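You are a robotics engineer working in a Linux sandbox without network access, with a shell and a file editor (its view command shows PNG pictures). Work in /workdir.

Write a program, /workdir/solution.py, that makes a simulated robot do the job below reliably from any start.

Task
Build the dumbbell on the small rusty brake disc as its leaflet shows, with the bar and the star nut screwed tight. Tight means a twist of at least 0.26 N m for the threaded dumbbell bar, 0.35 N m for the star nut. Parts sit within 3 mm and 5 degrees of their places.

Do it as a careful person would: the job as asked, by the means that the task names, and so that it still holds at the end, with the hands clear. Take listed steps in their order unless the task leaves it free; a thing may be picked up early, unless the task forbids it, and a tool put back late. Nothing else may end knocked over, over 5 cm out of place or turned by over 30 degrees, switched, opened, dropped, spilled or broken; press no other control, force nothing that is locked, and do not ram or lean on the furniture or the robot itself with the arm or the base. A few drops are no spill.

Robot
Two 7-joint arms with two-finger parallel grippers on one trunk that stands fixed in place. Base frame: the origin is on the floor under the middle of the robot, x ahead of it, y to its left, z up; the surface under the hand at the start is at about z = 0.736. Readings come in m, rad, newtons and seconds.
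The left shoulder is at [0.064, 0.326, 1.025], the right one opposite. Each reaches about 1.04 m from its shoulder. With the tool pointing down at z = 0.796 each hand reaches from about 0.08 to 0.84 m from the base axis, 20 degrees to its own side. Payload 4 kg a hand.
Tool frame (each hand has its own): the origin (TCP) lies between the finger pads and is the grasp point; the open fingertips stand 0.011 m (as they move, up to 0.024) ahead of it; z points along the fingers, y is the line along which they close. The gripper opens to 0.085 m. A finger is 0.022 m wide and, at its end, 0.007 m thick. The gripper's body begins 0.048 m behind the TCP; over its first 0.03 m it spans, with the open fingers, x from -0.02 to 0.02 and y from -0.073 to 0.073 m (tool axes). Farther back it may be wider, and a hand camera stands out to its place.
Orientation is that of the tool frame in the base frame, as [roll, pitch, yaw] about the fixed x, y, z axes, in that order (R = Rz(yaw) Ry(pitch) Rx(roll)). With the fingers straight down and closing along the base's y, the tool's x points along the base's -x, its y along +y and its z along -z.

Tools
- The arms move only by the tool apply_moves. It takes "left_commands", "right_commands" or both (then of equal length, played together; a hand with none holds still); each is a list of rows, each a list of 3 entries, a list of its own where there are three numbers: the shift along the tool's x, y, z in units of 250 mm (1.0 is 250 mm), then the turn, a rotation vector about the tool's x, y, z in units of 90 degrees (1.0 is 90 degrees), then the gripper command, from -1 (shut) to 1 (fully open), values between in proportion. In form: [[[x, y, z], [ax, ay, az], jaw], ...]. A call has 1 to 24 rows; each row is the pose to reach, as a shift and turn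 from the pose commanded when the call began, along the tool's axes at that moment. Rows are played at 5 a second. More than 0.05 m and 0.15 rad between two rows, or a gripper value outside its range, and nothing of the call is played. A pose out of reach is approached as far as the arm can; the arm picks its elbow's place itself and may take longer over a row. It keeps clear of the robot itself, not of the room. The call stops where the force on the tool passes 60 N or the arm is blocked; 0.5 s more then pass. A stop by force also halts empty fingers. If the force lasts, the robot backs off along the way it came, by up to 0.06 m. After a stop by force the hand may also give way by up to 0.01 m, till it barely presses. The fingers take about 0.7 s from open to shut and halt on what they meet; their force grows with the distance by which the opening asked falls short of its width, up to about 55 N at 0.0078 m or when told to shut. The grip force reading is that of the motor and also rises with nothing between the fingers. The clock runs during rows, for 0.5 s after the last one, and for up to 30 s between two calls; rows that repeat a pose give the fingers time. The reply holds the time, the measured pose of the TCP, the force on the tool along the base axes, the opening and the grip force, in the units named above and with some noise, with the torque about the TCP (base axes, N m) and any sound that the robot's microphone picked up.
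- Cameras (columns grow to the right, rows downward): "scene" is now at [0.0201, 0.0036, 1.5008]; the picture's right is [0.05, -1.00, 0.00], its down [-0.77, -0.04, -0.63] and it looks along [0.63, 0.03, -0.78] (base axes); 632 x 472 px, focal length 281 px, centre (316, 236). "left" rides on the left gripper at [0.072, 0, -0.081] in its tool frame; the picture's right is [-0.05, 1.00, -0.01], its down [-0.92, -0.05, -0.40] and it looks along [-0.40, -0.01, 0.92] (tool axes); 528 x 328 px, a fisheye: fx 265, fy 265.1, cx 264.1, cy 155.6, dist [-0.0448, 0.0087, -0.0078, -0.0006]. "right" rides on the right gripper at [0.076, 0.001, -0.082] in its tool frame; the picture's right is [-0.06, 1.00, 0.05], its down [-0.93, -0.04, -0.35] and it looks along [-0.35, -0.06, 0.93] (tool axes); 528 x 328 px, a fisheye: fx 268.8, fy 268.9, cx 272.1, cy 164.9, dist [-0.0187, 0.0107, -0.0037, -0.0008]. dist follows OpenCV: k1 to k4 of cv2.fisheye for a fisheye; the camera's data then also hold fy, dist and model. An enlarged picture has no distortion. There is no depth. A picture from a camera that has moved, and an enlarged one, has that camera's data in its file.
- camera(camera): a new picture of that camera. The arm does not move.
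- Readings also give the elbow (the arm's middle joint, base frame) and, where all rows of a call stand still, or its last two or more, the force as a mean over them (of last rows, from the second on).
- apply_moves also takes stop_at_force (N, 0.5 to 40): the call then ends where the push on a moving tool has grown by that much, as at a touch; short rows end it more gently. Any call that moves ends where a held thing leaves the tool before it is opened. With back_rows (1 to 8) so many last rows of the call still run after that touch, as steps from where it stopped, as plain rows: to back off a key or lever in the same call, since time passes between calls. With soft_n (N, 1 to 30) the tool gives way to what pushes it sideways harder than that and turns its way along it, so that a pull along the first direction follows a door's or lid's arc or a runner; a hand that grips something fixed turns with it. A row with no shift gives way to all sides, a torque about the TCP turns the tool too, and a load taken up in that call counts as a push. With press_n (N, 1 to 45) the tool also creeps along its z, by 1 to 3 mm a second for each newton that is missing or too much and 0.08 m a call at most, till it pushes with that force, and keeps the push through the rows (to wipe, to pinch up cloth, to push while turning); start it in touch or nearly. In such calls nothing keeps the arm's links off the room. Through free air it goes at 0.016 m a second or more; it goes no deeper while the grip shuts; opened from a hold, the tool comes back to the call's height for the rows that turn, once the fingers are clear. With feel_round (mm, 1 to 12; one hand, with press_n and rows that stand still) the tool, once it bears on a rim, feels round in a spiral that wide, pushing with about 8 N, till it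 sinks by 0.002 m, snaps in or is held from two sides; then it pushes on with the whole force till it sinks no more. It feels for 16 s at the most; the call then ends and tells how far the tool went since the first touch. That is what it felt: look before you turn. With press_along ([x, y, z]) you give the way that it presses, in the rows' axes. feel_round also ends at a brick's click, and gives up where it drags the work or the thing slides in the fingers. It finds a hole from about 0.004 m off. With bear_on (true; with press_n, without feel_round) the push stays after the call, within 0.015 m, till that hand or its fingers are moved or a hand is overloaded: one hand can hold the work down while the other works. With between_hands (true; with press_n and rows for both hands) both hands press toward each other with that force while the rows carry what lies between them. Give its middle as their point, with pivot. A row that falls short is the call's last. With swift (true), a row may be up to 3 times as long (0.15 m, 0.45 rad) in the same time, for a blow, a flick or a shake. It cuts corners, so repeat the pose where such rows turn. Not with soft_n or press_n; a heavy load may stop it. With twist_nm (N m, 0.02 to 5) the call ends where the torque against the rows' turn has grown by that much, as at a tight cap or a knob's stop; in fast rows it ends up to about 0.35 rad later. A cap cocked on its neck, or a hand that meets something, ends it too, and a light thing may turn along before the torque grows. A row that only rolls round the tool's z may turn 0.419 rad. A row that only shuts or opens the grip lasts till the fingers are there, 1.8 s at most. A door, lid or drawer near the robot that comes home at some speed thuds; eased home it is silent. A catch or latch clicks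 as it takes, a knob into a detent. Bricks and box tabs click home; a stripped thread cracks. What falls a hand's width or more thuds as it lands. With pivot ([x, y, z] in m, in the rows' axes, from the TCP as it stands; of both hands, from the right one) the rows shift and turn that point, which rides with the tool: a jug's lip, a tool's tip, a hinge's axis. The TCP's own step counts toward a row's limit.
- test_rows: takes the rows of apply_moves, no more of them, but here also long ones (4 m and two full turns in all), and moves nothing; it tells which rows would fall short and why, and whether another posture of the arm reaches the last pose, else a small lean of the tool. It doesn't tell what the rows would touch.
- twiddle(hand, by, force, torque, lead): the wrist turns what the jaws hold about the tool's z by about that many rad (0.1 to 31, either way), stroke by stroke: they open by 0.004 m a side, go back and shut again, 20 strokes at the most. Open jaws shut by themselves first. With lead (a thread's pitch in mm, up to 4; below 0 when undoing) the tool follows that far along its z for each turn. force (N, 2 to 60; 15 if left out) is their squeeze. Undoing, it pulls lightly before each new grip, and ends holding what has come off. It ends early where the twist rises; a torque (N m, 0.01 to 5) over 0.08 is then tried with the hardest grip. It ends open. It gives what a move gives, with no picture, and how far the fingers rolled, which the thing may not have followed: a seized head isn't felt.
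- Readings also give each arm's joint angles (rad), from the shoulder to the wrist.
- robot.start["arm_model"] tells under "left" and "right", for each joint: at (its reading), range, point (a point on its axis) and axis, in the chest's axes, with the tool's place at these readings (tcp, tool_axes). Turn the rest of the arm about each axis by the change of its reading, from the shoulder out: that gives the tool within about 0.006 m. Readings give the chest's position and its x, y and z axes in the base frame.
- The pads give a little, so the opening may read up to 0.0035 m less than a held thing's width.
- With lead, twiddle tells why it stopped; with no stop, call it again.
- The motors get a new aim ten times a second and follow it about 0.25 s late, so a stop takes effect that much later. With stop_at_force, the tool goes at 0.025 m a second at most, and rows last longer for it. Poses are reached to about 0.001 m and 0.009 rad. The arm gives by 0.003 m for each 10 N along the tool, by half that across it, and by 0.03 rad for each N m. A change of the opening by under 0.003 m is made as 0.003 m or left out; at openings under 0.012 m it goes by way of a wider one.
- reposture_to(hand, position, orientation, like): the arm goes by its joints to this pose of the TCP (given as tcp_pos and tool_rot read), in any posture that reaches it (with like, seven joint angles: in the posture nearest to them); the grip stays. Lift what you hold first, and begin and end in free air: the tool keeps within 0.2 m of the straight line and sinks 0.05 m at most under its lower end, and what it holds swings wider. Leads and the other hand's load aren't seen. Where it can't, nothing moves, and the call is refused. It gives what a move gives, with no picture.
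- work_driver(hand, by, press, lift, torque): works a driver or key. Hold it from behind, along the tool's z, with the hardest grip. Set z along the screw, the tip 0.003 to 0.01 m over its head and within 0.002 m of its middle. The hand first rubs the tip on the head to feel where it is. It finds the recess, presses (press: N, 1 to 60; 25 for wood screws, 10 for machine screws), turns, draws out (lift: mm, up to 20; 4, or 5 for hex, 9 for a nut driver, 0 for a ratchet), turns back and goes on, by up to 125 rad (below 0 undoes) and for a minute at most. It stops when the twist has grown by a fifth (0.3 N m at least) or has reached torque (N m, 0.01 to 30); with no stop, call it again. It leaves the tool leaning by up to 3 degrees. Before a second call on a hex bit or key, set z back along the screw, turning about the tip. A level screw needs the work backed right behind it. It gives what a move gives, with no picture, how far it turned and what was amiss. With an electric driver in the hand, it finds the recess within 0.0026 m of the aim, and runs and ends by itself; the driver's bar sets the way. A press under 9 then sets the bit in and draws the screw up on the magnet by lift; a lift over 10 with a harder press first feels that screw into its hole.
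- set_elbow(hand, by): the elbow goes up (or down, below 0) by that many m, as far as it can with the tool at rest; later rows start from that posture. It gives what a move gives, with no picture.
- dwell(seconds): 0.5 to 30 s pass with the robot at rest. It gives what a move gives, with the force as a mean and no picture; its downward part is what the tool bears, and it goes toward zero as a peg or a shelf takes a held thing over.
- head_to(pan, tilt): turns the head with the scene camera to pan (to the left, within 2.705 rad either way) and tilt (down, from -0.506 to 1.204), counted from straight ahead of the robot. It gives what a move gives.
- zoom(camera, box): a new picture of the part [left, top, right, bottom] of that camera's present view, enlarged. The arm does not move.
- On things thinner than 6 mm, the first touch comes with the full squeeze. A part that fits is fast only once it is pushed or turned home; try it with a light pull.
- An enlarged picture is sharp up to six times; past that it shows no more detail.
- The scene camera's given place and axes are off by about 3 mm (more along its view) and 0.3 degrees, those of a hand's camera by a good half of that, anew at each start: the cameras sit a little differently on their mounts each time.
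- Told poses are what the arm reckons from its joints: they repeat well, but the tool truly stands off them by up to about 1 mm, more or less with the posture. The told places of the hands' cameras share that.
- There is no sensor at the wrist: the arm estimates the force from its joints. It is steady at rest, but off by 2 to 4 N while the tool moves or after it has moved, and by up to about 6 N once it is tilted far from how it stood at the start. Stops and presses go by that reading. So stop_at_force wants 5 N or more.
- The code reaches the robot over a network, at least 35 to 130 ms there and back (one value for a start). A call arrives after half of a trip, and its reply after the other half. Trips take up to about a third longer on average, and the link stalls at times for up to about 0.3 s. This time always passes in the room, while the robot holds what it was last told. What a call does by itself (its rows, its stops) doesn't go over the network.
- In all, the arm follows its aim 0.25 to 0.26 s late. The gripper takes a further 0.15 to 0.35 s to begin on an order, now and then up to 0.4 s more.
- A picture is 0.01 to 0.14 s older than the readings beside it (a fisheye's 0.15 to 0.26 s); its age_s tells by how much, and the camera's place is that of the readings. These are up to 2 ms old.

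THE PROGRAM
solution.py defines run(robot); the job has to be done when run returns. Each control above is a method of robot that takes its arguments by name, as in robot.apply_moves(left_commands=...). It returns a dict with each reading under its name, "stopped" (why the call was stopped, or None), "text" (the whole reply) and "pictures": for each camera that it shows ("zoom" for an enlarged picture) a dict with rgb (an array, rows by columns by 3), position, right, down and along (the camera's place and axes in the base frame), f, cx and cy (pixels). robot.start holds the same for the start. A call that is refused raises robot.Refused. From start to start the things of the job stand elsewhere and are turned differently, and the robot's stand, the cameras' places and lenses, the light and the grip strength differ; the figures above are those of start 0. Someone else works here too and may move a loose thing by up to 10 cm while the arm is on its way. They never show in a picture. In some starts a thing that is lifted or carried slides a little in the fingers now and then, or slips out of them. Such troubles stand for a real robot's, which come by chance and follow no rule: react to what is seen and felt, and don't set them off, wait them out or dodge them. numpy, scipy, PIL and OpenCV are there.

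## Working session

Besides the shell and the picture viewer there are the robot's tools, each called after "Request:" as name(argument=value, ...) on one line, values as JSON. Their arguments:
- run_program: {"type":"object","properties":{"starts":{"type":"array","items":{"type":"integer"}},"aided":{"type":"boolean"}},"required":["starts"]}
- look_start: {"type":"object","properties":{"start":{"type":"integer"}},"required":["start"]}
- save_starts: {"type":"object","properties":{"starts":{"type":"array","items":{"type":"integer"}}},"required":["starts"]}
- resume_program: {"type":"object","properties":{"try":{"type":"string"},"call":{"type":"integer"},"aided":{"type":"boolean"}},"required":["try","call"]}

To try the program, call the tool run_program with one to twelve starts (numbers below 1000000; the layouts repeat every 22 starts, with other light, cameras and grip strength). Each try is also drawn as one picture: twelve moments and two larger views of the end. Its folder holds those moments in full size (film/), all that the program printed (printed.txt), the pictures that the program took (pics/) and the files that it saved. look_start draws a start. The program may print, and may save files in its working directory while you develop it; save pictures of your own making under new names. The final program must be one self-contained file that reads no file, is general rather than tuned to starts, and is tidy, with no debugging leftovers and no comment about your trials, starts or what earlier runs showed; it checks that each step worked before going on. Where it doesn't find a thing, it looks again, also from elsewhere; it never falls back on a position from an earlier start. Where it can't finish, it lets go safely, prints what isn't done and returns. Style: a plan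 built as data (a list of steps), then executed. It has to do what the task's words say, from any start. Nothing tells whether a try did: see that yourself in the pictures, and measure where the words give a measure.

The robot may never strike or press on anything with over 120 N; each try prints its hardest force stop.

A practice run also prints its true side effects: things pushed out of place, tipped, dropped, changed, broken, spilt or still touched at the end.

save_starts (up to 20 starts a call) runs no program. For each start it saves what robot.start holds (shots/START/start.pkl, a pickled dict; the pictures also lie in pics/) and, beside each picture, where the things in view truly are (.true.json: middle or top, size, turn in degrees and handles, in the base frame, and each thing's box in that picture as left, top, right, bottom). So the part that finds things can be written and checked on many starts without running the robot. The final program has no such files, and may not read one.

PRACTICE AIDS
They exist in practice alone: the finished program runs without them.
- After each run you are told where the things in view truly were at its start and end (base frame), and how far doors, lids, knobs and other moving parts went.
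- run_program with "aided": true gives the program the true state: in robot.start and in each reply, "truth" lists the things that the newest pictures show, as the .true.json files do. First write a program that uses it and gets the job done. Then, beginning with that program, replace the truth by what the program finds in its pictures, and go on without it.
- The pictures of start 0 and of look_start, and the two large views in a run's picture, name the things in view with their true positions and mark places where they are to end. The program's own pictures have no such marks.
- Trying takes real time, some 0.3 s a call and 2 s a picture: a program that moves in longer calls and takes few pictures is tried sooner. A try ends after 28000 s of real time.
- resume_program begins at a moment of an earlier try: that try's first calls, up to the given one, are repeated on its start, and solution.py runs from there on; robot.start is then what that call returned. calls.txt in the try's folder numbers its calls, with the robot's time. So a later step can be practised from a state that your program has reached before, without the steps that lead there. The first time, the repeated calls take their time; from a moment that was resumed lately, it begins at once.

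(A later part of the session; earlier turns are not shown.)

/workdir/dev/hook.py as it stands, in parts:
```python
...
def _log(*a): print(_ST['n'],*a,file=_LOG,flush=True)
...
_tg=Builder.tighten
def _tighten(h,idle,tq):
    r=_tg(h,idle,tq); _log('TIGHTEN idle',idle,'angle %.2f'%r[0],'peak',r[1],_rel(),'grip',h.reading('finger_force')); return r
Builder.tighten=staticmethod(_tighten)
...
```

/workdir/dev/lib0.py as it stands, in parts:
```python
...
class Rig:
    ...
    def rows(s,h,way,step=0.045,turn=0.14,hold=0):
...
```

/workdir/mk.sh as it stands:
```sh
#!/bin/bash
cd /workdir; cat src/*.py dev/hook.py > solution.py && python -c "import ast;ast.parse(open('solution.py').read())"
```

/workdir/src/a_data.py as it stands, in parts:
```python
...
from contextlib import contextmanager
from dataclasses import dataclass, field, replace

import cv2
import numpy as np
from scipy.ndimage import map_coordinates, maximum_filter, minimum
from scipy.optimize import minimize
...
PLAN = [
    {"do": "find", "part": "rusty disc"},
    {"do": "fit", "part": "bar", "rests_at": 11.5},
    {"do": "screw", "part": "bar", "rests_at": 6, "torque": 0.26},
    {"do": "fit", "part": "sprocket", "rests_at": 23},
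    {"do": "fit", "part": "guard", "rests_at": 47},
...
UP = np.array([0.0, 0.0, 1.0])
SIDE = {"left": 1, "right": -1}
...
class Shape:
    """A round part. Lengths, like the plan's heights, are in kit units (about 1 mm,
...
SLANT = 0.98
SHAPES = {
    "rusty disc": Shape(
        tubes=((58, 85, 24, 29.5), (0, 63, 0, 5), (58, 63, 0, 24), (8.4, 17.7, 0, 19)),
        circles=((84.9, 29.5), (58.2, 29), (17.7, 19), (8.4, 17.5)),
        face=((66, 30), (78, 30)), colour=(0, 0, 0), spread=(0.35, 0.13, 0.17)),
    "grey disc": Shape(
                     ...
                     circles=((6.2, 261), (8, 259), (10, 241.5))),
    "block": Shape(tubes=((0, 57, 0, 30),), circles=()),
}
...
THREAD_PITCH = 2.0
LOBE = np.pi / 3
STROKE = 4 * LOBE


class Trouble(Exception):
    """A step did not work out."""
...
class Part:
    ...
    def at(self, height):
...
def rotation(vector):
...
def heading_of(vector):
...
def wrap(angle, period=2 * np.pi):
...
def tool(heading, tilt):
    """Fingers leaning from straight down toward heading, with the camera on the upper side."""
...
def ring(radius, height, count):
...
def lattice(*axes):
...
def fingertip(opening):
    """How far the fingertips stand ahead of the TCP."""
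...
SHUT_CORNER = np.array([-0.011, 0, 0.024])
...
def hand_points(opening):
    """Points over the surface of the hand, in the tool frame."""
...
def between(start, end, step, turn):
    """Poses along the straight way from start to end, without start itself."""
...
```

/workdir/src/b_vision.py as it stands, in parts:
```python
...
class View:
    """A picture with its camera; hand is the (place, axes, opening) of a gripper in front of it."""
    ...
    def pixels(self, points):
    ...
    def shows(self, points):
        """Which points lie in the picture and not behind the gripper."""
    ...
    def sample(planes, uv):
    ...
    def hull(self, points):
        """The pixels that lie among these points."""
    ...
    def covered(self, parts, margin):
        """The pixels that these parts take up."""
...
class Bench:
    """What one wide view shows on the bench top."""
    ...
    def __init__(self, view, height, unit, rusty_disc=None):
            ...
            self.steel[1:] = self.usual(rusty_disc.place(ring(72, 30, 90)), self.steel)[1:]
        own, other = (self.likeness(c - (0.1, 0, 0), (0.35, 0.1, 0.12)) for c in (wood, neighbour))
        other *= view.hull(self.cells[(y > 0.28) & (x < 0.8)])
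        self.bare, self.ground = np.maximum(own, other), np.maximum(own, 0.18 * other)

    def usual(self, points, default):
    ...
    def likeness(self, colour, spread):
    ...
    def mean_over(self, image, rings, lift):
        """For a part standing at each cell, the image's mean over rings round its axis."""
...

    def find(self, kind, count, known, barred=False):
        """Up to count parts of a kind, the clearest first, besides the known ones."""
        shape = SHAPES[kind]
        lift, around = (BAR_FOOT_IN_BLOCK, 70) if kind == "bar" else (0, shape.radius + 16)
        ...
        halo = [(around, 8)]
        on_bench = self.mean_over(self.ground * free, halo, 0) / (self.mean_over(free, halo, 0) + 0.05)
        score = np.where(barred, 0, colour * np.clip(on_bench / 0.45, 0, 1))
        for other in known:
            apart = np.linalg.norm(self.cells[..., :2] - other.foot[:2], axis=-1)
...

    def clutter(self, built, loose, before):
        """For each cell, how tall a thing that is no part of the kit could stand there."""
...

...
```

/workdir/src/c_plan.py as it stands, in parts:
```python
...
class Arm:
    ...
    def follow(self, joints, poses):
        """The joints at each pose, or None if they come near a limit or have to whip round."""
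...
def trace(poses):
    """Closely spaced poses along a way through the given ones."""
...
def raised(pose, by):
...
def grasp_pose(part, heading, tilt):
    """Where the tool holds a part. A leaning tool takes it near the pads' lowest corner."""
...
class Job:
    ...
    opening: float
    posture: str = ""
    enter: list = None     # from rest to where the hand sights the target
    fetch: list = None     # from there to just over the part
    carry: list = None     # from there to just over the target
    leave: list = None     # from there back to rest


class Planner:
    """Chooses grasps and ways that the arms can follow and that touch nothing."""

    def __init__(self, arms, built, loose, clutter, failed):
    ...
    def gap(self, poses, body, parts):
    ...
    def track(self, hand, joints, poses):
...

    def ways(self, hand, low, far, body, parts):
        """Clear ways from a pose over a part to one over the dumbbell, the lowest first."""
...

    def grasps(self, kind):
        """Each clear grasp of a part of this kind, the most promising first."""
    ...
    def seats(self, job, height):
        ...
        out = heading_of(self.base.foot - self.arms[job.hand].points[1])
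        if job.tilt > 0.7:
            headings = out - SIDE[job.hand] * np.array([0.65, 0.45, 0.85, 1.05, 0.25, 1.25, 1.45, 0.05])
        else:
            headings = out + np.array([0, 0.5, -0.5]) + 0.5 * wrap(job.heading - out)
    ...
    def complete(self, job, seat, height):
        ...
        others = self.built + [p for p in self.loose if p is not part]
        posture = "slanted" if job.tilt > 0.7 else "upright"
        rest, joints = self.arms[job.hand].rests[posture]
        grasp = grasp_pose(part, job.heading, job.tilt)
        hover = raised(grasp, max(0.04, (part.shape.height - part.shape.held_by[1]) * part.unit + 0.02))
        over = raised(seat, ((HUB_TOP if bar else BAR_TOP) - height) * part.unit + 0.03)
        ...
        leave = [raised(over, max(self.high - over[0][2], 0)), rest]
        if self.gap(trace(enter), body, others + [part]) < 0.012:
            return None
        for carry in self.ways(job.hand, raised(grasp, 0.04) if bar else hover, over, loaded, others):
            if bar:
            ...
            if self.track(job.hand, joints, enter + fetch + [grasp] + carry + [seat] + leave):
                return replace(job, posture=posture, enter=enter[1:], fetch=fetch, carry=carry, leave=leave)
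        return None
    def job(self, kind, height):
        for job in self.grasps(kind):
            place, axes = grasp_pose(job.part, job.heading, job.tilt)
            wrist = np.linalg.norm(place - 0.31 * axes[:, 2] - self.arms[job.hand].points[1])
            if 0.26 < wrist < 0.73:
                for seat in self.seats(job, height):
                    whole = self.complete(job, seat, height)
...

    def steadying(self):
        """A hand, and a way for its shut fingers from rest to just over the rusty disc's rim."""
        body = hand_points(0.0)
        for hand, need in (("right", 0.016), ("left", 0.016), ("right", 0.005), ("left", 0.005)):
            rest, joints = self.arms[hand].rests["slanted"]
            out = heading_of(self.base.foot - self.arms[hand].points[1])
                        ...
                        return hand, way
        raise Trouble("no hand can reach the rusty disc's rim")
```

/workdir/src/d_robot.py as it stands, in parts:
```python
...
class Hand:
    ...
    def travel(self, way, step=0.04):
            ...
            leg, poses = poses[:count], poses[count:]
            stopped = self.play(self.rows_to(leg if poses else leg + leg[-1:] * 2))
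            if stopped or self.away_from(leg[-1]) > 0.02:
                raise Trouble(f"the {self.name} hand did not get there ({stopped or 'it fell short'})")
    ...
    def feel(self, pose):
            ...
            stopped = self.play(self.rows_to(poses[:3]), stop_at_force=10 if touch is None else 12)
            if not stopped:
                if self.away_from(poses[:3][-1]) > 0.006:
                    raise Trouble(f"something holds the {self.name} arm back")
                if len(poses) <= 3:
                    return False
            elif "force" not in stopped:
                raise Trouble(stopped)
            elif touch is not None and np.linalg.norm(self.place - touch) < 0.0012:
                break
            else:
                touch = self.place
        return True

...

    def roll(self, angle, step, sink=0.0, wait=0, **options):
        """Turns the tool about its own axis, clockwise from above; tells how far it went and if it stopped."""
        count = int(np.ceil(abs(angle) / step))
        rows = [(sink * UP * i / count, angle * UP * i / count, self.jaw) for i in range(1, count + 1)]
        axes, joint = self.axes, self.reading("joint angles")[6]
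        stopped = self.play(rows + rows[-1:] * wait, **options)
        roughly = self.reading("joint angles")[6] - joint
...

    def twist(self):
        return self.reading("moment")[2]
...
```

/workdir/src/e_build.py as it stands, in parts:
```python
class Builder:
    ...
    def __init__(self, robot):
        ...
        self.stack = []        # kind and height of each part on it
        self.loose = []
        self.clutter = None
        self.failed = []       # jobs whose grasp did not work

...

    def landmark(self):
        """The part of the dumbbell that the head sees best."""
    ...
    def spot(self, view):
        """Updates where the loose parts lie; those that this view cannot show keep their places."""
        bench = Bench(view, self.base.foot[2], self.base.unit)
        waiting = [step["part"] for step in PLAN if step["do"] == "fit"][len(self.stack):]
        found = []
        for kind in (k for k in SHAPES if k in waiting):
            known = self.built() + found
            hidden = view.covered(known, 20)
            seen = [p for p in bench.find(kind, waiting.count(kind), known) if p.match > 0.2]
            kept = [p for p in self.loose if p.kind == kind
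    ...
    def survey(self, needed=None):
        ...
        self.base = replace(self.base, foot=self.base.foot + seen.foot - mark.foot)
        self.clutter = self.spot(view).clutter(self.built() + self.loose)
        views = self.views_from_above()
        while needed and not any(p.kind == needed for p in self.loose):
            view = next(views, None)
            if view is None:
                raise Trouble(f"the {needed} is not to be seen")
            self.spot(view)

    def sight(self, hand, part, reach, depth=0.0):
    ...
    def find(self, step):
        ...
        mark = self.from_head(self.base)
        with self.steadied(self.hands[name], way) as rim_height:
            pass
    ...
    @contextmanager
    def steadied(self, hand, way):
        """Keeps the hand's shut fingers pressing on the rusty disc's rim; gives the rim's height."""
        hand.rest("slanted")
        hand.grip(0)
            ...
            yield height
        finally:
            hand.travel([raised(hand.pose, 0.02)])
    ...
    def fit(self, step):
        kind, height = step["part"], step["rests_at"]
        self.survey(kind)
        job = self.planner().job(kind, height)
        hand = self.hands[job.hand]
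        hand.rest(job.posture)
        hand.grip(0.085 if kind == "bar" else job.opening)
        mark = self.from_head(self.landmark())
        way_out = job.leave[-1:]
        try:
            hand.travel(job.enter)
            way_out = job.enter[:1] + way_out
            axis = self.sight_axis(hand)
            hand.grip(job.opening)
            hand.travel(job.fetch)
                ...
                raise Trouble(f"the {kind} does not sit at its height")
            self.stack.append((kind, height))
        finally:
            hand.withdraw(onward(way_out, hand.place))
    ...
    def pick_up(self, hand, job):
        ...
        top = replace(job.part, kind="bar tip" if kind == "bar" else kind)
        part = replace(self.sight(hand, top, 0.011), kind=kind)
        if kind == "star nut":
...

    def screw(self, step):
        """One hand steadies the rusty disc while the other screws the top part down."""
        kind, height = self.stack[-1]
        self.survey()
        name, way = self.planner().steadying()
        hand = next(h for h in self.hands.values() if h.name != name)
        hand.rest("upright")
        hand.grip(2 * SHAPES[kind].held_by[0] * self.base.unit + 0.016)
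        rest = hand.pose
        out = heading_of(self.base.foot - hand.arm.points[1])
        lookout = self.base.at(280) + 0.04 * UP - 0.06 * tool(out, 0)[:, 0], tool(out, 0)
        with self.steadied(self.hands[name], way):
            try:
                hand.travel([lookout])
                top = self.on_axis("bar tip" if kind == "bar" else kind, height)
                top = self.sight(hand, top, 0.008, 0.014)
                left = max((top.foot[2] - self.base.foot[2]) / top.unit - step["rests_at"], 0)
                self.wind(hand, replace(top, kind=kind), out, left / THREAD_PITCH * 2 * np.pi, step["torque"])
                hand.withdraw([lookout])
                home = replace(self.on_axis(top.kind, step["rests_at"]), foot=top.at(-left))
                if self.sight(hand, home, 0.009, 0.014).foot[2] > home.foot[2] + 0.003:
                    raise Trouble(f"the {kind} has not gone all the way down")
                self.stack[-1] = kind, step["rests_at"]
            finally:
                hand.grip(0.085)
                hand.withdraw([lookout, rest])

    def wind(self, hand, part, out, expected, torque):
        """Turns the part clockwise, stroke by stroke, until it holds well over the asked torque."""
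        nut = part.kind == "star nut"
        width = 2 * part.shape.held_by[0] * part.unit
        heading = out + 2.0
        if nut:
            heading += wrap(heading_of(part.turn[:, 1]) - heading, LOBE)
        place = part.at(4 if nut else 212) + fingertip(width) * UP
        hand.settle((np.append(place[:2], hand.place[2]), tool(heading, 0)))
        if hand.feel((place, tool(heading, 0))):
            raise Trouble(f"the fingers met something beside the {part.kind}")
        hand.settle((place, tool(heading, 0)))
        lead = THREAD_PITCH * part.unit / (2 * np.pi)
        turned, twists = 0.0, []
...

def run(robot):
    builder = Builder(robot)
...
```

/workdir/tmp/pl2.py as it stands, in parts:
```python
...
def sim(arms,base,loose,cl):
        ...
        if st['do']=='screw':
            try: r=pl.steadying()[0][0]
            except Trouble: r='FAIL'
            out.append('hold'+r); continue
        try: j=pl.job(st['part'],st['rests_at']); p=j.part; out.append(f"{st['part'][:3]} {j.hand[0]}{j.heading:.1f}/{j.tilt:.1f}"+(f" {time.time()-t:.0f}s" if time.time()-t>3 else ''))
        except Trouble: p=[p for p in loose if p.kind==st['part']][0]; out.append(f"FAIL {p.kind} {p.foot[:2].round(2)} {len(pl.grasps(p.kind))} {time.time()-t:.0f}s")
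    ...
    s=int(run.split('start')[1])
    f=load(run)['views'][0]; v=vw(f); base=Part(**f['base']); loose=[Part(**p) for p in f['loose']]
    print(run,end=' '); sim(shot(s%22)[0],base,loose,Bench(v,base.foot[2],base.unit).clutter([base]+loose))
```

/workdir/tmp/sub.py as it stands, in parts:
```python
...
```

```bash
cd /workdir && cat > tmp/e.py <<'E'
exec(open('tmp/sub.py').read())
# vision
sub('b','''        own, other = (self.likeness(c - (0.1, 0, 0), (0.35, 0.1, 0.12)) for c in (wood, neighbour))
        other *= view.hull(self.cells[(y > 0.28) & (x < 0.8)])
        self.bare, self.ground = np.maximum(own, other), np.maximum(own, 0.18 * other)
''','''        self.wood, other = (self.likeness(c - (0.1, 0, 0), (0.35, 0.1, 0.12)) for c in (wood, neighbour))
        self.bare = np.maximum(self.wood, other * view.hull(self.cells[(y > 0.28) & (x < 0.8)]))
''')
sub('b','''    def find(self, kind, count, known, barred=False):
        """Up to count parts of a kind, the clearest first, besides the known ones."""
''','''    def find(self, kind, count, known, foreign=None):
        """Up to count parts of a kind, the clearest first, besides the known ones. Unless the
        cells of foreign things are given, the neighbouring bench is left out."""
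''')
sub('b','''        on_bench = self.mean_over(self.ground * free, halo, 0) / (self.mean_over(free, halo, 0) + 0.05)
        score = np.where(barred, 0, colour * np.clip(on_bench / 0.45, 0, 1))
''','''        ground, allowed = (self.wood, True) if foreign is None else (self.bare, ~foreign)
        on_bench = self.mean_over(ground * free, halo, 0) / (self.mean_over(free, halo, 0) + 0.05)
        score = colour * np.clip(on_bench / 0.45, 0, 1) * allowed
''')
sub('b','''    def clutter(self''','''    def shows(self, part):
        """Whether a part is to be seen at its place, by its edges and its colour."""
        shape = part.shape
        face = self.view.pixels(part.place(np.vstack([ring(r, z, 24) for r, z in shape.face])))
        colour = View.sample([self.likeness(self.steel + shape.colour, shape.spread)], face)[0].mean()
        return fit(self.view, part, 0.003).match * np.sqrt(colour) > 0.16

    def clutter(self''')
sub('a','''    "block": Shape''','''    "flange": Shape(tubes=((0, 30, 13, 17),), circles=(), held_by=(30, 10)),
    "block": Shape''')
# planning
s=open('src/c_plan.py').read()
a=s.index('    def ways('); b=s.index('    def grasps(')
s=s[:a]+'''    def gates(self, part):
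        """Spots toward the dumbbell at which to raise a part that is carried low so far.
        The best are those where it could fall without hitting anything."""
        cells = lattice(Bench.XS, Bench.YS)
        room = distance_transform_edt((self.clutter[Bench.CELL] == 0) & (cells[..., 0] > 0.3)) * Bench.CELL
        for other in self.built + [p for p in self.loose if p is not part]:
            room = np.minimum(room, np.linalg.norm(cells - other.foot[:2], axis=-1) - other.shape.radius * other.unit)
        room = np.maximum(room - part.shape.radius * part.unit, 0)
        gates = cells[::10, ::10].reshape(-1, 2)
        risk = 0.25 * np.exp(-room[::10, ::10].ravel() / 0.045)
        for end, scatter in ((part.foot[:2], 0.015), (self.base.foot[:2], 0.075)):
            along = map_coordinates(room, ((np.linspace(gates, end, 12) - cells[0, 0]) / Bench.CELL).T, order=1)
            risk += (np.exp(-along / scatter).mean(1) + 0.15) * np.linalg.norm(gates - end, axis=1)
        return gates[np.argsort(risk)[[0, 1, 3, 7, 15, 30]]]

    def ways(self, part, low, far, body, parts):
        """Clear ways from a pose over a part to one over the dumbbell, the lowest first."""
        least = max(low[0][2], far[0][2])
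        levels = [z for z in (least, least + 0.05, least + 0.11) if z < self.high] + [max(least, self.high)]
        gates = [low[0][:2]] if part.kind == "bar" else [*self.gates(part), low[0][:2]]
        for lift, gate in product((0.0, 0.08, 1.0), gates):
            for level in levels:
                start = raised(low, min(lift, level - low[0][2]))
                halfway = between(low, far, 1.0, 0.1)
                way = [low, start, (np.append(gate, start[0][2]), low[1]),
                       (np.append(gate, level), halfway[len(halfway) // 2][1] if level > start[0][2] else low[1]),
                       raised(far, level - far[0][2]), far]
                if self.gap(trace(way[1:-1]), body, parts) > 0.014:
                    yield way
                    break

'''+s[b:]
open('src/c_plan.py','w').write(s)
sub('c','''                halfway = between(low, far, 1.0, 0.1)
                way = [low, start, (np.append(gate, start[0][2]), low[1]),
                       (np.append(gate, level), halfway[len(halfway) // 2][1] if level > start[0][2] else low[1]),
                       raised(far, level - far[0][2]), far]
''','''                rise = [(np.append(gate, z), low[1]) for z in (start[0][2], level)]
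                way = [low, start, *rise, raised(far, level - far[0][2]), far]
''')
sub('a','''from dataclasses import dataclass, field, replace
''','''from dataclasses import dataclass, field, replace
from itertools import islice, product
''')
sub('a','import map_coordinates','import distance_transform_edt, map_coordinates')
sub('c','max(0.04, (part.shape.height','max(0.05, (part.shape.height')
sub('c','''        for carry in self.ways(job.hand, raised(grasp, 0.04) if bar else hover, over, loaded, others):''','''        for carry in islice(self.ways(part, raised(grasp, 0.04) if bar else hover, over, loaded, others), 9):''')
sub('c','''            place, axes = grasp_pose(job.part, job.heading, job.tilt)
            wrist = np.linalg.norm(place - 0.31 * axes[:, 2] - self.arms[job.hand].points[1])
            if 0.26 < wrist < 0.73:
''','''            arm, grasp = self.arms[job.hand], grasp_pose(job.part, job.heading, job.tilt)
            rest, joints = arm.rests[job.posture]
            if arm.follow(joints, trace([rest, raised(grasp, 0.1), grasp])):
''')
sub('c','''    posture: str = ""
''','')
sub('c','''    leave: list = None     # from there back to rest
''','''    leave: list = None     # from there back to rest

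    @property
    def posture(self):
        return "slanted" if self.tilt > 0.7 else "upright"
''')
sub('c','''        posture = "slanted" if job.tilt > 0.7 else "upright"
        rest, joints = self.arms[job.hand].rests[posture]''','''        rest, joints = self.arms[job.hand].rests[job.posture]''')
sub('c','posture=posture, ','')
sub('c','''        if job.tilt > 0.7:
            headings''','''        if job.posture == "slanted":
            headings''')
sub('c','''        for hand, need in (("right", 0.016), ("left", 0.016), ("right", 0.005), ("left", 0.005)):
''','''        farther_first = sorted(SIDE, key=lambda hand: SIDE[hand] * self.base.foot[1])
        for hand, need in product(farther_first, (0.016, 0.005)):
''')
sub('c','''        raise Trouble("no hand can reach the rusty disc's rim")
''','''        raise Trouble("no hand can reach the rusty disc's rim")

    def wrenching(self, hand, flange):
        """A way for the hand from rest down along the bar to its flange, with room to turn there."""
        rest, joints = self.arms[hand].rests["slanted"]
        out = heading_of(flange.foot - self.arms[hand].points[1])
        for heading in out - SIDE[hand] * np.array([0.65, 0.45, 0.85, 1.05, 0.25, 1.25]):
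            start, end = (grasp_pose(flange, heading + s * SWING / 2, SLANT) for s in (1, -1))
            way = [rest, raised(start, self.high - start[0][2]), raised(start, 0.03), start]
            if (self.gap(trace([start, end]), hand_points(0.08), self.loose) > 0.008
                    and self.track(hand, joints, way + [end])):
                return way
        raise Trouble("no hand can reach the bar's flange")
''')
sub('a','''STROKE = 4 * LOBE
''','''STROKE = 4 * LOBE
SWING = 0.6
''')
# robot
sub('d','''            stopped = self.play(self.rows_to(leg if poses else leg + leg[-1:] * 2))
''','''            leg = between(self.pose, leg[0], 0.048, 0.145) + leg[1:]
            stopped = self.play(self.rows_to(leg if poses else leg + leg[-1:] * 2))
''')
sub('d','''            if not stopped:
                if self.away_from(poses[:3][-1]) > 0.006:
                    raise Trouble(f"something holds the {self.name} arm back")
                if len(poses) <= 3:
                    return False
            elif "force" not in stopped:
                raise Trouble(stopped)
            elif touch is not None and np.linalg.norm(self.place - touch) < 0.0012:
                break
            else:
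                touch = self.place
''','''            short = self.away_from(poses[:3][-1])
            if "force" not in stopped if stopped else short > 0.012:
                raise Trouble(stopped or f"something holds the {self.name} arm back")
            if touch is not None and np.linalg.norm(self.place - touch) < 0.0012:
                break
            if stopped or short > 0.004:
                touch = self.place
            elif len(poses) <= 3:
                return False
''')
sub('d','''    def twist(self):''','''    def swing(self, angle, axis):
        """A small clockwise step of the tool round an upright axis."""
        place, axes = self.pose
        shift = rotation(-angle * UP) @ (place - axis) + axis - place
        self.play([(shift @ axes, -angle * UP @ axes, self.jaw)] * 3)

    def twist(self):''')
# builder
sub('e','''        self.clutter = None
''','''        self.clutter = 0.0     # heights of the other things on the bench
        self.foreign = None    # their cells, as of when all parts were last seen
''')
sub('e','''        bench = Bench(view, self.base.foot[2], self.base.unit)
        waiting = [step["part"] for step in PLAN if step["do"] == "fit"][len(self.stack):]
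        found = []
''','''        bench = Bench(view, self.base.foot[2], self.base.unit, self.base)
        waiting, found = self.waiting(), []
''')
sub('e','''            seen = [p for p in bench.find(kind, waiting.count(kind), known) if p.match > 0.2]''','''            seen = [p for p in bench.find(kind, waiting.count(kind), known, self.foreign) if p.match > 0.2]''')
sub('e','''            hidden = view.covered(known, 20)
''','''            hidden = view.covered(known, 20).astype("f4")
''')
sub('e','''    def landmark(self):''','''    def waiting(self):
        return [step["part"] for step in PLAN if step["do"] == "fit"][len(self.stack):]

    def missing(self, kind):
        return sum(p.kind == kind for p in self.loose) < self.waiting().count(kind)

    def landmark(self):''')
sub('e','''        self.clutter = self.spot(view).clutter(self.built() + self.loose)
''','''        bench = self.spot(view)
''')
sub('e','''            self.spot(view)

''','''            self.spot(view)
        self.clutter = bench.clutter(self.built(), self.loose, self.clutter)
        if not any(map(self.missing, SHAPES)):
            cells = cv2.morphologyEx((self.clutter > 0).astype("u1"), cv2.MORPH_CLOSE, np.ones((15, 15), "u1"))
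            self.foreign = maximum_filter(cells, 5) > 0
        return bench

''')
sub('e','''        self.loose = []

    @contextmanager''','''        self.loose, self.clutter, self.foreign = [], 0.0, None

    @contextmanager''')
sub('e','''        kind, height = step["part"], step["rests_at"]
        self.survey(kind)
''','''        kind, height = step["part"], step["rests_at"]
        try:
            self.bring(kind, height)
        except Trouble:
            # A part that leaves the fingers on the bar may have slid home by itself.
            bench = self.survey()
            if not (self.missing(kind) and bench.shows(self.on_axis(kind, height))):
                raise
        self.stack.append((kind, height))

    def bring(self, kind, height):
        self.survey(kind)
''')
sub('e','''            self.stack.append((kind, height))
        finally:''','''        finally:''')
s=open('src/e_build.py').read()
a=s.index('    def screw('); b=s.index('def run(')
s=s[:a]+'''    def screw(self, step):
        """One hand steadies the rusty disc while the other screws the top part down."""
        kind, height, torque = step["part"], step["rests_at"], step["torque"]
        self.survey()
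        name, way = self.planner().steadying()
        hand = next(h for h in self.hands.values() if h.name != name)
        hand.rest("upright")
        with self.steadied(self.hands[name], way):
            part, twist = self.screw_from_above(hand, height, torque)
            self.stack[-1] = kind, height
            if kind == "bar" and twist < torque + SURE:
                twist = max(twist, self.wrench(hand, replace(part, kind="flange"), torque))
        if twist < torque:
            raise Trouble(f"the {kind} does not get tight")

    def screw_from_above(self, hand, seat, torque):
        """Gives the top part as it is seen afterwards, and the twist that it has held."""
        kind, height = self.stack[-1]
        top = self.on_axis("bar tip" if kind == "bar" else kind, height)
        rest, axes = hand.pose, tool(heading_of(self.base.foot - hand.arm.points[1]), 0)
        lookout = top.at(top.shape.height) + 0.05 * UP - 0.06 * axes[:, 0], axes
        opening = 2 * SHAPES[kind].held_by[0] * top.unit + 0.016
        hand.grip(opening)
        try:
            hand.travel([lookout])
            top = self.sight(hand, top, 0.008, 0.014)
            left = max((top.foot[2] - self.base.foot[2]) / top.unit - seat, 0)
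            twist = self.wind(hand, replace(top, kind=kind), left / THREAD_PITCH * 2 * np.pi, torque)
            hand.withdraw([(top.at(top.shape.height) + 0.025 * UP, hand.axes), lookout])
            home = replace(self.on_axis(top.kind, seat), foot=top.at(-left))
            top = self.sight(hand, home, 0.009, 0.014)
            if top.foot[2] > home.foot[2] + 0.003:
                raise Trouble(f"the {kind} has not gone all the way down")
            return replace(top, foot=np.append(top.foot[:2], home.foot[2])), twist
        finally:
            hand.grip(opening)
            hand.withdraw([raised(lookout, -0.02), rest])

    def wind(self, hand, part, expected, torque):
        """Turns the part clockwise, stroke by stroke, until it stops; gives the twist that it held."""
        nut = part.kind == "star nut"
        opening, width = hand.opening, 2 * part.shape.held_by[0] * part.unit
        grasp = part.at(4 if nut else 212) + fingertip(width) * UP, tool(heading_of(hand.axes[:, 0]), 0)
        hand.settle((part.at(part.shape.height) + 0.025 * UP, grasp[1]))
        if hand.feel(grasp):
            raise Trouble(f"the fingers met something beside the {part.kind}")
        hand.settle(grasp)
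        back = 2.0 + nut * wrap(heading_of(part.turn[:, 1]) - heading_of(hand.axes[:, 0]) - 2.0, LOBE)
        lead = THREAD_PITCH * part.unit / (2 * np.pi)
        turned, rolled, idles, twists = 0.0, 0.0, [], []
        while turned < expected + 4 * np.pi and len(twists) < 2 and max(twists, default=0.0) < torque + SURE:
            rolled += hand.roll(-back, 0.4)[0]
            idles.append(hand.twist())
            hand.grip(0)
            idles.append(hand.twist())
            if not self.holds(hand, part):
                raise Trouble(f"the fingers did not close on the {part.kind}")
            stroke, twist = 0.0, None
            while stroke < STROKE - 0.05 and twist is None:
                ahead, left = expected - 3.5 - turned - stroke, STROKE - stroke
                angle, step, limit = (min(left, ahead), 0.28, 0.5) if ahead > 0.3 else (min(left, 2.1), 0.11, 0.22)
                went, stopped = hand.roll(angle, step, sink=angle * lead, twist_nm=limit)
                stroke += went
                if stopped or hand.twist() - np.mean(idles) > 0.17:
                    went, twist = self.tighten(hand, hand.place, np.mean(idles), torque, 0.8)
                    stroke += went
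            hand.grip(opening)
            idles.append(hand.twist())
            turned, rolled, back = turned + stroke, rolled + stroke, max(round(stroke / LOBE), 1) * LOBE
            twists += [twist] * (twist is not None)
        hand.roll(-rolled, 0.4)
        return max(twists, default=0.0)

    def wrench(self, hand, flange, torque):
        """Tightens the bar by its flange, where weak fingers have more leverage than on its shaft."""
        way = self.planner().wrenching(hand.name, flange)
        opening = 2 * flange.shape.radius * flange.unit + 0.014
        hand.rest("slanted")
        hand.grip(opening)
        try:
            hand.travel(way[1:-1])
            hand.feel(way[-1])
            idles = []
            for _ in range(4):
                hand.swing(0.0, flange.foot)
                idles.append(hand.twist())
            hand.grip(0)
            if not self.holds(hand, flange):
                raise Trouble("the fingers did not close on the bar's flange")
            return self.tighten(hand, flange.foot, np.mean(idles), torque, SWING)[1] or 0.0
        finally:
            hand.grip(opening)
            hand.withdraw(way[1::-1])

    @staticmethod
    def tighten(hand, axis, idle, torque, most):
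        """Turns on in small steps, feeling the twist at rest. Gives the angle and the
        twist that was held, which is None if the part still runs freely."""
        step, twists, means = 0.05, [], []
        while len(twists) * step < most and max(means[:-3], default=0.0) < torque + SURE:
            hand.swing(step, axis)
            twists.append(hand.twist() - idle)
            means.append(sum(twists[-3:]) / 3)
            if len(twists) > 1 and min(twists[-2:]) > torque + 2 * SURE:
                return len(twists) * step, min(twists[-2:])
            if len(twists) > 2 and max(means[-5:]) < 0.11:
                return len(twists) * step, None
        return len(twists) * step, max(means)


'''+s[b:]
open('src/e_build.py','w').write(s)
sub('a','''SWING = 0.6
''','''SWING = 0.6
SURE = 0.12                # twist beyond the asked one that outweighs the reading's noise
''')
sub('d','''    def roll(self, angle, step, sink=0.0, wait=0, **options):''','''    def roll(self, angle, step, sink=0.0, **options):''')
sub('d','''self.play(rows + rows[-1:] * wait, **options)''','''self.play(rows, **options)''')
sub('d','''        count = int(np.ceil(abs(angle) / step))''','''        count = int(abs(angle) / step) + 1''')
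sub('dev/hook.py','''def _tighten(h,idle,tq):
    r=_tg(h,idle,tq); _log('TIGHTEN idle',idle,'angle %.2f'%r[0],'peak',r[1],''','''def _tighten(h,ax,idle,tq,most):
    r=_tg(h,ax,idle,tq,most); _log('TIGHTEN',most,'idle %.2f'%idle,'angle %.2f'%r[0],'twist %.2f'%(r[1] or 0),''')
E
python tmp/e.py && ./mk.sh && grep -E "^(1[0-3][0-9]) .* mv" runs/019_start10/log.txt | sed 's/.*Mz \([-0-9.]*\).*rel [-0-9.]*\/\([0-9]*\).*/\1@\2/' | tr '\n' ' '; echo; grep -E "^(4[34][0-9]) .* mv" runs/019_start8/log.txt | sed 's/.*Mz \([-0-9.]*\).*rel [-0-9.]*\/[0-9.]*\/\([0-9]*\).*/\1@\2/' | tr '\n' ' '; echo;  grep -E "^(9[0-9]|1[0-2][0-9]) .* mv" runs/019_start8/log.txt | sed 's/.*Mz \([-0-9.]*\).*rel [-0-9.]*\/\([0-9]*\).*/\1@\2/' | tr '\n' ' '; echo; grep -E "^(8[5-9]|9[0-9]) .* mv" runs/019_start3/log.txt | sed 's/.*Mz \([-0-9.]*\).*rel \([-0-9]*\).0\/\([0-9]*\).*/\1@\3(\2)/' | tr '\n' ' '
```

```text
0.12@334 -0.15@335 0.18@335 0.15@335 0.18@335 0.35@330 0.21@330 0.23@330 0.06@330 0.02@330 0.37@330 0.22@330 0.23@330 0.23@330 0.2@330 0.09@330 0.22@330 0.38@330 0.36@330 0.32@330 0.33@330 0.21@330 0.15@330 0.13@330 0.28@330 0.23@330 0.31@330 0.29@330 0.24@330 0.25@330 0.14@330 -0.01@330 0.26@330 0.32@330 0.04@330 0.02@330 0.1@330 0.06@330 0.3@330 0.05@330 
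-0.28@129 -0.32@129 -0.19@129 -0.28@129 -0.15@77 -0.18@74 -0.36@71 -0.27@69 -0.38@334 -0.12@331 -0.07@329 -0.09@326 0.04@323 0.02@321 0.05@318 0.15@315 0.37@312 0.36@310 0.23@307 0.4@304 
-0.19@238 -0.29@238 -0.15@238 -0.13@238 -0.29@118 -0.23@39 -0.38@36 -0.2@34 -0.27@30 -0.21@358 -0.15@358 -0.22@358 -0.21@358 -0.43@302 -0.11@302 -0.1@302 -0.18@302 -0.43@296 -0.03@296 0.08@295 -0.06@294 0.01@294 -0.07@294 -0.08@294 -0.16@294 -0.1@294 -0.09@294 -0.02@294 -0.05@292 0.18@289 -0.04@288 -0.06@288 -0.12@288 -0.25@288 -0.3@288 -0.35@288 -0.19@288 -0.24@288 -0.05@288 
0.0@127(-94) 0.06@127(-94) -0.12@315(-94) 0.07@246(-94) 0.0@246(-94) -0.04@246(-94) 0.09@246(-94) 0.12@126(-94) -0.35@89(-94) 0.36@88(-94) 0.44@87(-94) 0.31@87(-94) 0.25@87(-94) 0.64@87(-95) 0.8@87(-96) 
```

```bash
cd /workdir && cat > tmp/e.py <<'E'
exec(open('tmp/sub.py').read())
sub('e','''len(twists) < 2 and max(twists''','''len(twists) <= nut and max(twists''')
sub('e','self.sight(hand, top, 0.011)','self.sight(hand, top, 0.014)')
s=open('tmp/pl2.py').read()
s=s.replace("""{j.tilt:.1f}"+""","""{j.tilt:.1f} g{np.linalg.norm((j.carry[2][0]-j.carry[0][0])[:2])*100:.0f},{np.linalg.norm((j.carry[2][0]-base.foot)[:2])*100:.0f}"+("^%.0f"%((j.carry[1][0]-j.carry[0][0])[2]*100) if j.carry[1][0][2]>j.carry[0][0][2] else "")+""")
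open('tmp/pl2.py','w').write(s)
E
python tmp/e.py; ./mk.sh; (python tmp/pl2.py 019_start1 019_start2 019_start3 018_start4 019_start5 016_start0 > tmp/o.txt &  python tmp/pl2.py 019_start6 019_start7 019_start8 019_start9 019_start10 019_start11; wait; cat tmp/o.txt) | sed 's/\/1\.[02]//g; s/01._start//'
```

```text
6 019_start1 Traceback (most recent call last):
  File "/workdir/tmp/pl2.py", line 23, in <module>
    print(run,end=' '); sim(shot(s%22)[0],base,loose,Bench(v,base.foot[2],base.unit).clutter([base]+loose))
                                                     ~~~~~~~~~~~~~~~~~~~~~~~~~~~~~~~~~~~~~~~^^^^^^^^^^^^^^
TypeError: Bench.clutter() missing 2 required positional arguments: 'loose' and 'before'
Traceback (most recent call last):
  File "/workdir/tmp/pl2.py", line 23, in <module>
    print(run,end=' '); sim(shot(s%22)[0],base,loose,Bench(v,base.foot[2],base.unit).clutter([base]+loose))
                                                     ~~~~~~~~~~~~~~~~~~~~~~~~~~~~~~~~~~~~~~~^^^^^^^^^^^^^^
TypeError: Bench.clutter() missing 2 required positional arguments: 'loose' and 'before'
```

```bash
cd /workdir && python - <<'E'
s=open('tmp/pl2.py').read()
s=s.replace("sim(shot(s%22)[0],base,loose,Bench(v,base.foot[2],base.unit).clutter([base]+loose))","A,base,loose,_=shot(s%22); loose=[p for p in loose if p.kind!='block']; loose+=[Part('block',p.at(-17),p.unit) for p in loose if p.kind=='bar']; sim(A,base,loose,Bench(v,base.foot[2],base.unit).clutter([base],loose,0.0))").replace("['views'][0]","['views'][1]")
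s=s.replace("try: r=pl.steadying()[0][0]","try:\n                r=pl.steadying()[0][0]\n                if st['part']=='bar': pl.wrenching('left' if r=='r' else 'right',Part('flange',base.at(6),base.unit))")
open('tmp/pl2.py','w').write(s)
E
cat > tmp/plall.sh <<'E'
(python tmp/pl2.py 019_start1 019_start2 019_start3 018_start4 019_start5 016_start0 > tmp/o.txt &  python tmp/pl2.py 019_start6 019_start7 019_start8 019_start9 019_start10 019_start11; wait; cat tmp/o.txt) | sed 's/\/1\.[02]//g; s/01._start//; s/ | /|/g'
E
bash tmp/plall.sh
```

```text
6 bar l-1.0 g0,22|holdr|spr r1.6 g6,33|gua r0.3 g4,29|gri r1.0 g2,18|gua r0.9 g7,21|spr r2.1 g0,17|gre l-0.2/0.0 g2,24|was r0.5/0.0 g5,21|sta l1.2/0.0 g12,22|holdr
7 bar l-0.9 g0,24|holdFAIL|spr r1.0 g2,21|gua r0.9 g2,18|gri r1.0 g6,20|gua r0.2 g5,22|spr l-1.4 g4,19|gre r0.9/0.0 g9,24 6s|was r0.0/0.0 g8,24|sta l0.4/0.5 g29,36|holdl
8 bar l-0.9 g0,23|holdr|spr r1.0 g4,28|gua r0.9 g14,17|gri r1.0 g4,19|gua r0.9 g8,20|spr r0.9 g3,18|gre l-0.3/0.0 g8,26|was r-0.9/0.0 g11,23|sta l0.2/0.0 g24,26|holdr
9 bar l-1.0 g0,17|holdl|spr l-0.9 g11,19^8|gua r0.7 g13,14|gri r0.9 g5,16|gua r0.7 g5,25|spr r0.9 g4,21|gre l-0.3/0.0 g1,22|was r1.7/0.0 g14,25^8|sta l0.3/0.0 g3,24|holdl
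10 bar l-0.7 g0,20|holdr|spr r1.7 g11,18|gua r-0.2 g0,36 4s|gri r1.0 g9,17|gua r0.9 g2,24|spr l-0.5 g4,36|gre l-0.2/0.0 g8,25|was r0.2/0.0 g6,25|sta l-2.5/0.0 g4,19|holdr
11 bar l-0.9 g0,21|holdr|spr r1.2 g12,16|gua r-0.2 g17,20^8 4s|gri r1.0 g5,18|gua l-1.7 g8,17|spr r1.0 g9,23|gre l-0.2/0.0 g7,25|was r1.0/0.0 g8,24^8|sta l0.9/0.5 g18,24|holdr
1 bar l-0.9 g0,19|holdr|spr r1.4 g0,19|gua r1.2 g15,21|gri r1.0 g4,18|gua r0.7 g9,22 3s|spr r1.2 g7,21|gre l-0.2/0.0 g2,24|was r-0.2/0.0 g11,25|sta l-0.0/0.0 g19,24|holdr
2 bar l-0.7 g0,23|holdr|spr r1.6 g2,16|gua l-1.2 g5,19|gri r1.0 g8,18|gua r1.7 g18,18|spr r1.6 g10,21|gre l0.0/0.0 g1,25|was r0.3/0.0 g3,25|sta l-0.1/0.0 g15,24|holdr
3 bar l-0.9 g0,18|holdr|spr l-1.0 g8,13|gua r0.9 g3,20|gri r1.0 g3,18|gua l-0.9 g11,22|spr r1.0 g14,22|gre l-0.2/0.0 g2,25|was r0.2/0.5 g13,21 60s|sta l0.0/0.0 g16,23|holdr
4 bar l-0.9 g0,20|holdr|spr r1.7 g21,19|gua r-0.2 g15,26|gri r1.0 g4,16|gua r0.9 g2,24|spr r1.2 g8,22|gre l-0.2/0.0 g9,22|was r0.3/0.0 g4,23|sta l0.1/0.0 g8,26|holdr
5 bar l-1.0 g0,18|holdr|spr r1.4 g12,17|gua r0.9 g3,23|gri r1.0 g5,19|gua l-1.2 g0,34 3s|spr r1.0 g2,19|gre l-0.2/0.0 g4,24|was r0.2/0.0 g10,22|sta l0.3/0.0 g7,23|holdr
0 bar l-0.7 g0,25|holdr|spr r1.6 g10,24|gua r0.9 g10,28|gri l-0.9 g8,19|gua r1.0 g1,20|spr r1.2 g5,22|gre l-0.2/0.0 g2,25|was r1.9/0.0 g9,25|sta l0.8/0.0 g22,29|holdr
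```

```bash
cd /workdir && cat > tmp/e.py <<'E'
exec(open('tmp/sub.py').read())
s=open('src/c_plan.py').read()
a=s.index('    def steadying(')
s=s[:a]+'''    def slants(self, hand):
        """Headings in which this hand can lean toward the dumbbell, the easiest first."""
        out = heading_of(self.base.foot - self.arms[hand].points[1])
        return out - SIDE[hand] * np.array([0.65, 0.45, 0.85, 1.05, 0.25, 1.25, 1.45, 0.05])

    def steadying(self, busy=None):
        """A hand, and a way for its shut fingers from rest to just over the rusty disc's rim."""
        body = hand_points(0.0)
        farther_first = sorted(SIDE.keys() - {busy}, key=lambda hand: SIDE[hand] * self.base.foot[1])
        for hand, need, aside in product(farther_first, (0.016, 0.005), (0.0, 0.5, -0.5, 0.9, -0.9)):
            rest, joints = self.arms[hand].rests["slanted"]
            for heading in self.slants(hand):
                axes = tool(heading, SLANT)
                spot = self.base.at(30) - 72 * self.base.unit * rotation((heading + aside) * UP)[:, 0]
                touch = spot - axes @ SHUT_CORNER, axes
                off = touch[0] + (spot - self.base.at(30)) + 0.05 * UP, axes
                way = [rest, raised(off, self.high - off[0][2]), off, raised(touch, 0.022)]
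                if self.gap(trace([off, touch]), body, self.loose) > need and self.track(hand, joints, way):
                    return hand, way
        raise Trouble("no hand can reach the rusty disc's rim")

    def wrenching(self, flange):
        """A hand, and a way for it from rest down along the bar to its flange, with room to turn there."""
        body = hand_points(0.08)
        for need, hand in product((0.02, 0.006), SIDE):
            rest, joints = self.arms[hand].rests["slanted"]
            for heading in self.slants(hand):
                start, end = (grasp_pose(flange, heading + s * SWING / 2, SLANT) for s in (1, -1))
                way = [rest, raised(start, self.high - start[0][2]), raised(start, 0.03), start]
                if self.gap(trace([start, end]), body, self.loose) > need and self.track(hand, joints, way + [end]):
                    return hand, way
        raise Trouble("no hand can reach the bar's flange")


'''
open('src/c_plan.py','w').write(s)
sub('c','''            headings = out - SIDE[job.hand] * np.array([0.65, 0.45, 0.85, 1.05, 0.25, 1.25, 1.45, 0.05])
''','''            headings = self.slants(job.hand)
''')
sub('c','''        if self.gap(trace(enter), body, others + [part]) < 0.012:
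''','''        if (self.gap(trace(enter), body, others + [part]) < 0.012
                or not self.track(job.hand, joints, enter + [over, seat] + leave[:1])):
''')
sub('e','''        with self.steadied(self.hands[name], way):
            part, twist = self.screw_from_above(hand, height, torque)
            self.stack[-1] = kind, height
            if kind == "bar" and twist < torque + SURE:
                twist = max(twist, self.wrench(hand, replace(part, kind="flange"), torque))
''','''        with self.steadied(name, way):
            twist = self.screw_from_above(hand, height, torque)
        self.stack[-1] = kind, height
        if kind == "bar" and twist < torque + SURE:
            twist = self.wrench(height, torque)
''')
sub('e','''        """Gives the top part as it is seen afterwards, and the twist that it has held."""''','''        """Screws the top part down to its seat; gives the twist that it has held."""''')
sub('e','''            top = self.sight(hand, home, 0.009, 0.014)
            if top.foot[2] > home.foot[2] + 0.003:''','''            if self.sight(hand, home, 0.009, 0.014).foot[2] > home.foot[2] + 0.003:''')
sub('e','''            return replace(top, foot=np.append(top.foot[:2], home.foot[2])), twist''','''            return twist''')
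s=open('src/e_build.py').read()
a=s.index('    def wrench('); b=s.index('    @staticmethod\n    def tighten')
s=s[:a]+'''    def wrench(self, height, torque):
        """Tightens the bar by its flange, where weak fingers have more leverage than on its shaft."""
        self.survey()
        flange, planner = self.on_axis("flange", height), self.planner()
        name, way = planner.wrenching(flange)
        hand, opening = self.hands[name], 2 * flange.shape.radius * flange.unit + 0.014
        hand.rest("slanted")
        hand.grip(opening)
        with self.steadied(*planner.steadying(busy=name)):
            try:
                hand.travel(way[1:2])
                axis = self.sight_axis(hand)
                way[1:] = [(place + axis - self.base.foot, axes) for place, axes in way[1:]]
                hand.travel(way[1:-1], step=0.025)
                hand.feel(way[-1])
                idles = []
                for _ in range(4):
                    hand.swing(0.0, axis)
                    idles.append(hand.twist())
                hand.grip(0)
                if not self.holds(hand, flange):
                    raise Trouble("the fingers did not close on the bar's flange")
                return self.tighten(hand, axis, np.mean(idles), torque, SWING)[1] or 0.0
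            finally:
                hand.grip(opening)
                hand.withdraw(way[1::-1])

'''+s[b:]
open('src/e_build.py','w').write(s)
sub('e','''        with self.steadied(self.hands[name], way) as rim_height:''','''        with self.steadied(name, way) as rim_height:''')
sub('e','''    def steadied(self, hand, way):
        """Keeps the hand's shut fingers pressing on the rusty disc's rim; gives the rim's height."""
''','''    def steadied(self, name, way):
        """Keeps a hand's shut fingers pressing on the rusty disc's rim; gives the rim's height."""
        hand = self.hands[name]
''')
E
python tmp/e.py; ./mk.sh; bash tmp/plall.sh | grep -E "FAIL|[0-9]s|rror|line"; head -3 src/d_robot.py
```

```text
# ------------------------------------------------------------------- robot

class Hand:Traceback (most recent call last):
  File "/workdir/tmp/pl2.py", line 25, in <module>
    print(run,end=' '); A,base,loose,_=shot(s%22); loose=[p for p in loose if p.kind!='block']; loose+=[Part('block',p.at(-17),p.unit) for p in loose if p.kind=='bar']; sim(A,base,loose,Bench(v,base.foot[2],base.unit).clutter([base],loose,0.0))
                                                                                                                                                                         ~~~^^^^^^^^^^^^^^^^^^^^^^^^^^^^^^^^^^^^^^^^^^^^^^^^^^^^^^^^^^^^^^^^^^^^^^^^
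  File "/workdir/tmp/pl2.py", line 10, in sim
    if st['part']=='bar': pl.wrenching('left' if r=='r' else 'right',Part('flange',base.at(6),base.unit))
                          ~~~~~~~~~~~~^^^^^^^^^^^^^^^^^^^^^^^^^^^^^^^^^^^^^^^^^^^^^^^^^^^^^^^^^^^^^^^^^^^
TypeError: Planner.wrenching() takes 2 positional arguments but 3 were given
Traceback (most recent call last):
  File "/workdir/tmp/pl2.py", line 25, in <module>
    print(run,end=' '); A,base,loose,_=shot(s%22); loose=[p for p in loose if p.kind!='block']; loose+=[Part('block',p.at(-17),p.unit) for p in loose if p.kind=='bar']; sim(A,base,loose,Bench(v,base.foot[2],base.unit).clutter([base],loose,0.0))
                                                                                                                                                                         ~~~^^^^^^^^^^^^^^^^^^^^^^^^^^^^^^^^^^^^^^^^^^^^^^^^^^^^^^^^^^^^^^^^^^^^^^^^
  File "/workdir/tmp/pl2.py", line 10, in sim
    if st['part']=='bar': pl.wrenching('left' if r=='r' else 'right',Part('flange',base.at(6),base.unit))
                          ~~~~~~~~~~~~^^^^^^^^^^^^^^^^^^^^^^^^^^^^^^^^^^^^^^^^^^^^^^^^^^^^^^^^^^^^^^^^^^^
TypeError: Planner.wrenching() takes 2 positional arguments but 3 were given
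```

```bash
cd /workdir && sed -i "s/pl.wrenching('left' if r=='r' else 'right',Part('flange',base.at(6),base.unit))/r+=pl.steadying(pl.wrenching(Part('flange',base.at(6),base.unit))[0])[0][0]/" tmp/pl2.py; bash tmp/plall.sh | grep -E "FAIL|[0-9]s|rror|line"
```

```text
10 bar l-0.7 g0,20|holdrr|spr r1.7 g11,18|gua r-0.2 g0,36 4s|gri r1.0 g9,17|gua r0.9 g2,24|spr l-0.5 g4,36|gre l-0.2/0.0 g8,25|was r0.2/0.0 g6,25|sta l-2.5/0.0 g4,19|holdr
11 bar l-0.9 g0,21|holdrl|spr r1.2 g12,16|gua r-0.2 g17,20^8 4s|gri r1.0 g5,18|gua l-1.7 g8,17|spr r1.0 g9,23|gre l-0.2/0.0 g7,25|was r1.0/0.0 g8,24^8|sta l0.9/0.5 g18,24|holdr
1 bar l-0.9 g0,19|holdrr|spr r1.4 g0,19|gua r1.2 g15,21|gri r1.0 g4,18|gua r0.7 g9,22 4s|spr r1.2 g7,21|gre l-0.2/0.0 g2,24|was r-0.2/0.0 g11,25|sta l-0.0/0.0 g19,24|holdr
3 bar l-0.9 g0,18|holdrr|spr l-1.0 g8,13|gua r0.9 g3,20|gri r1.0 g3,18|gua l-0.9 g11,22|spr r1.0 g14,22|gre l-0.2/0.0 g2,25|was r0.2/0.5 g13,21 14s|sta l0.0/0.0 g16,23|holdr
5 bar l-1.0 g0,18|holdrr|spr r1.4 g12,17|gua r0.9 g3,23|gri r1.0 g5,19|gua l-1.2 g0,34 4s|spr r1.0 g2,19|gre l-0.2/0.0 g4,24|was r0.2/0.0 g10,22|sta l0.3/0.0 g7,23|holdr
```

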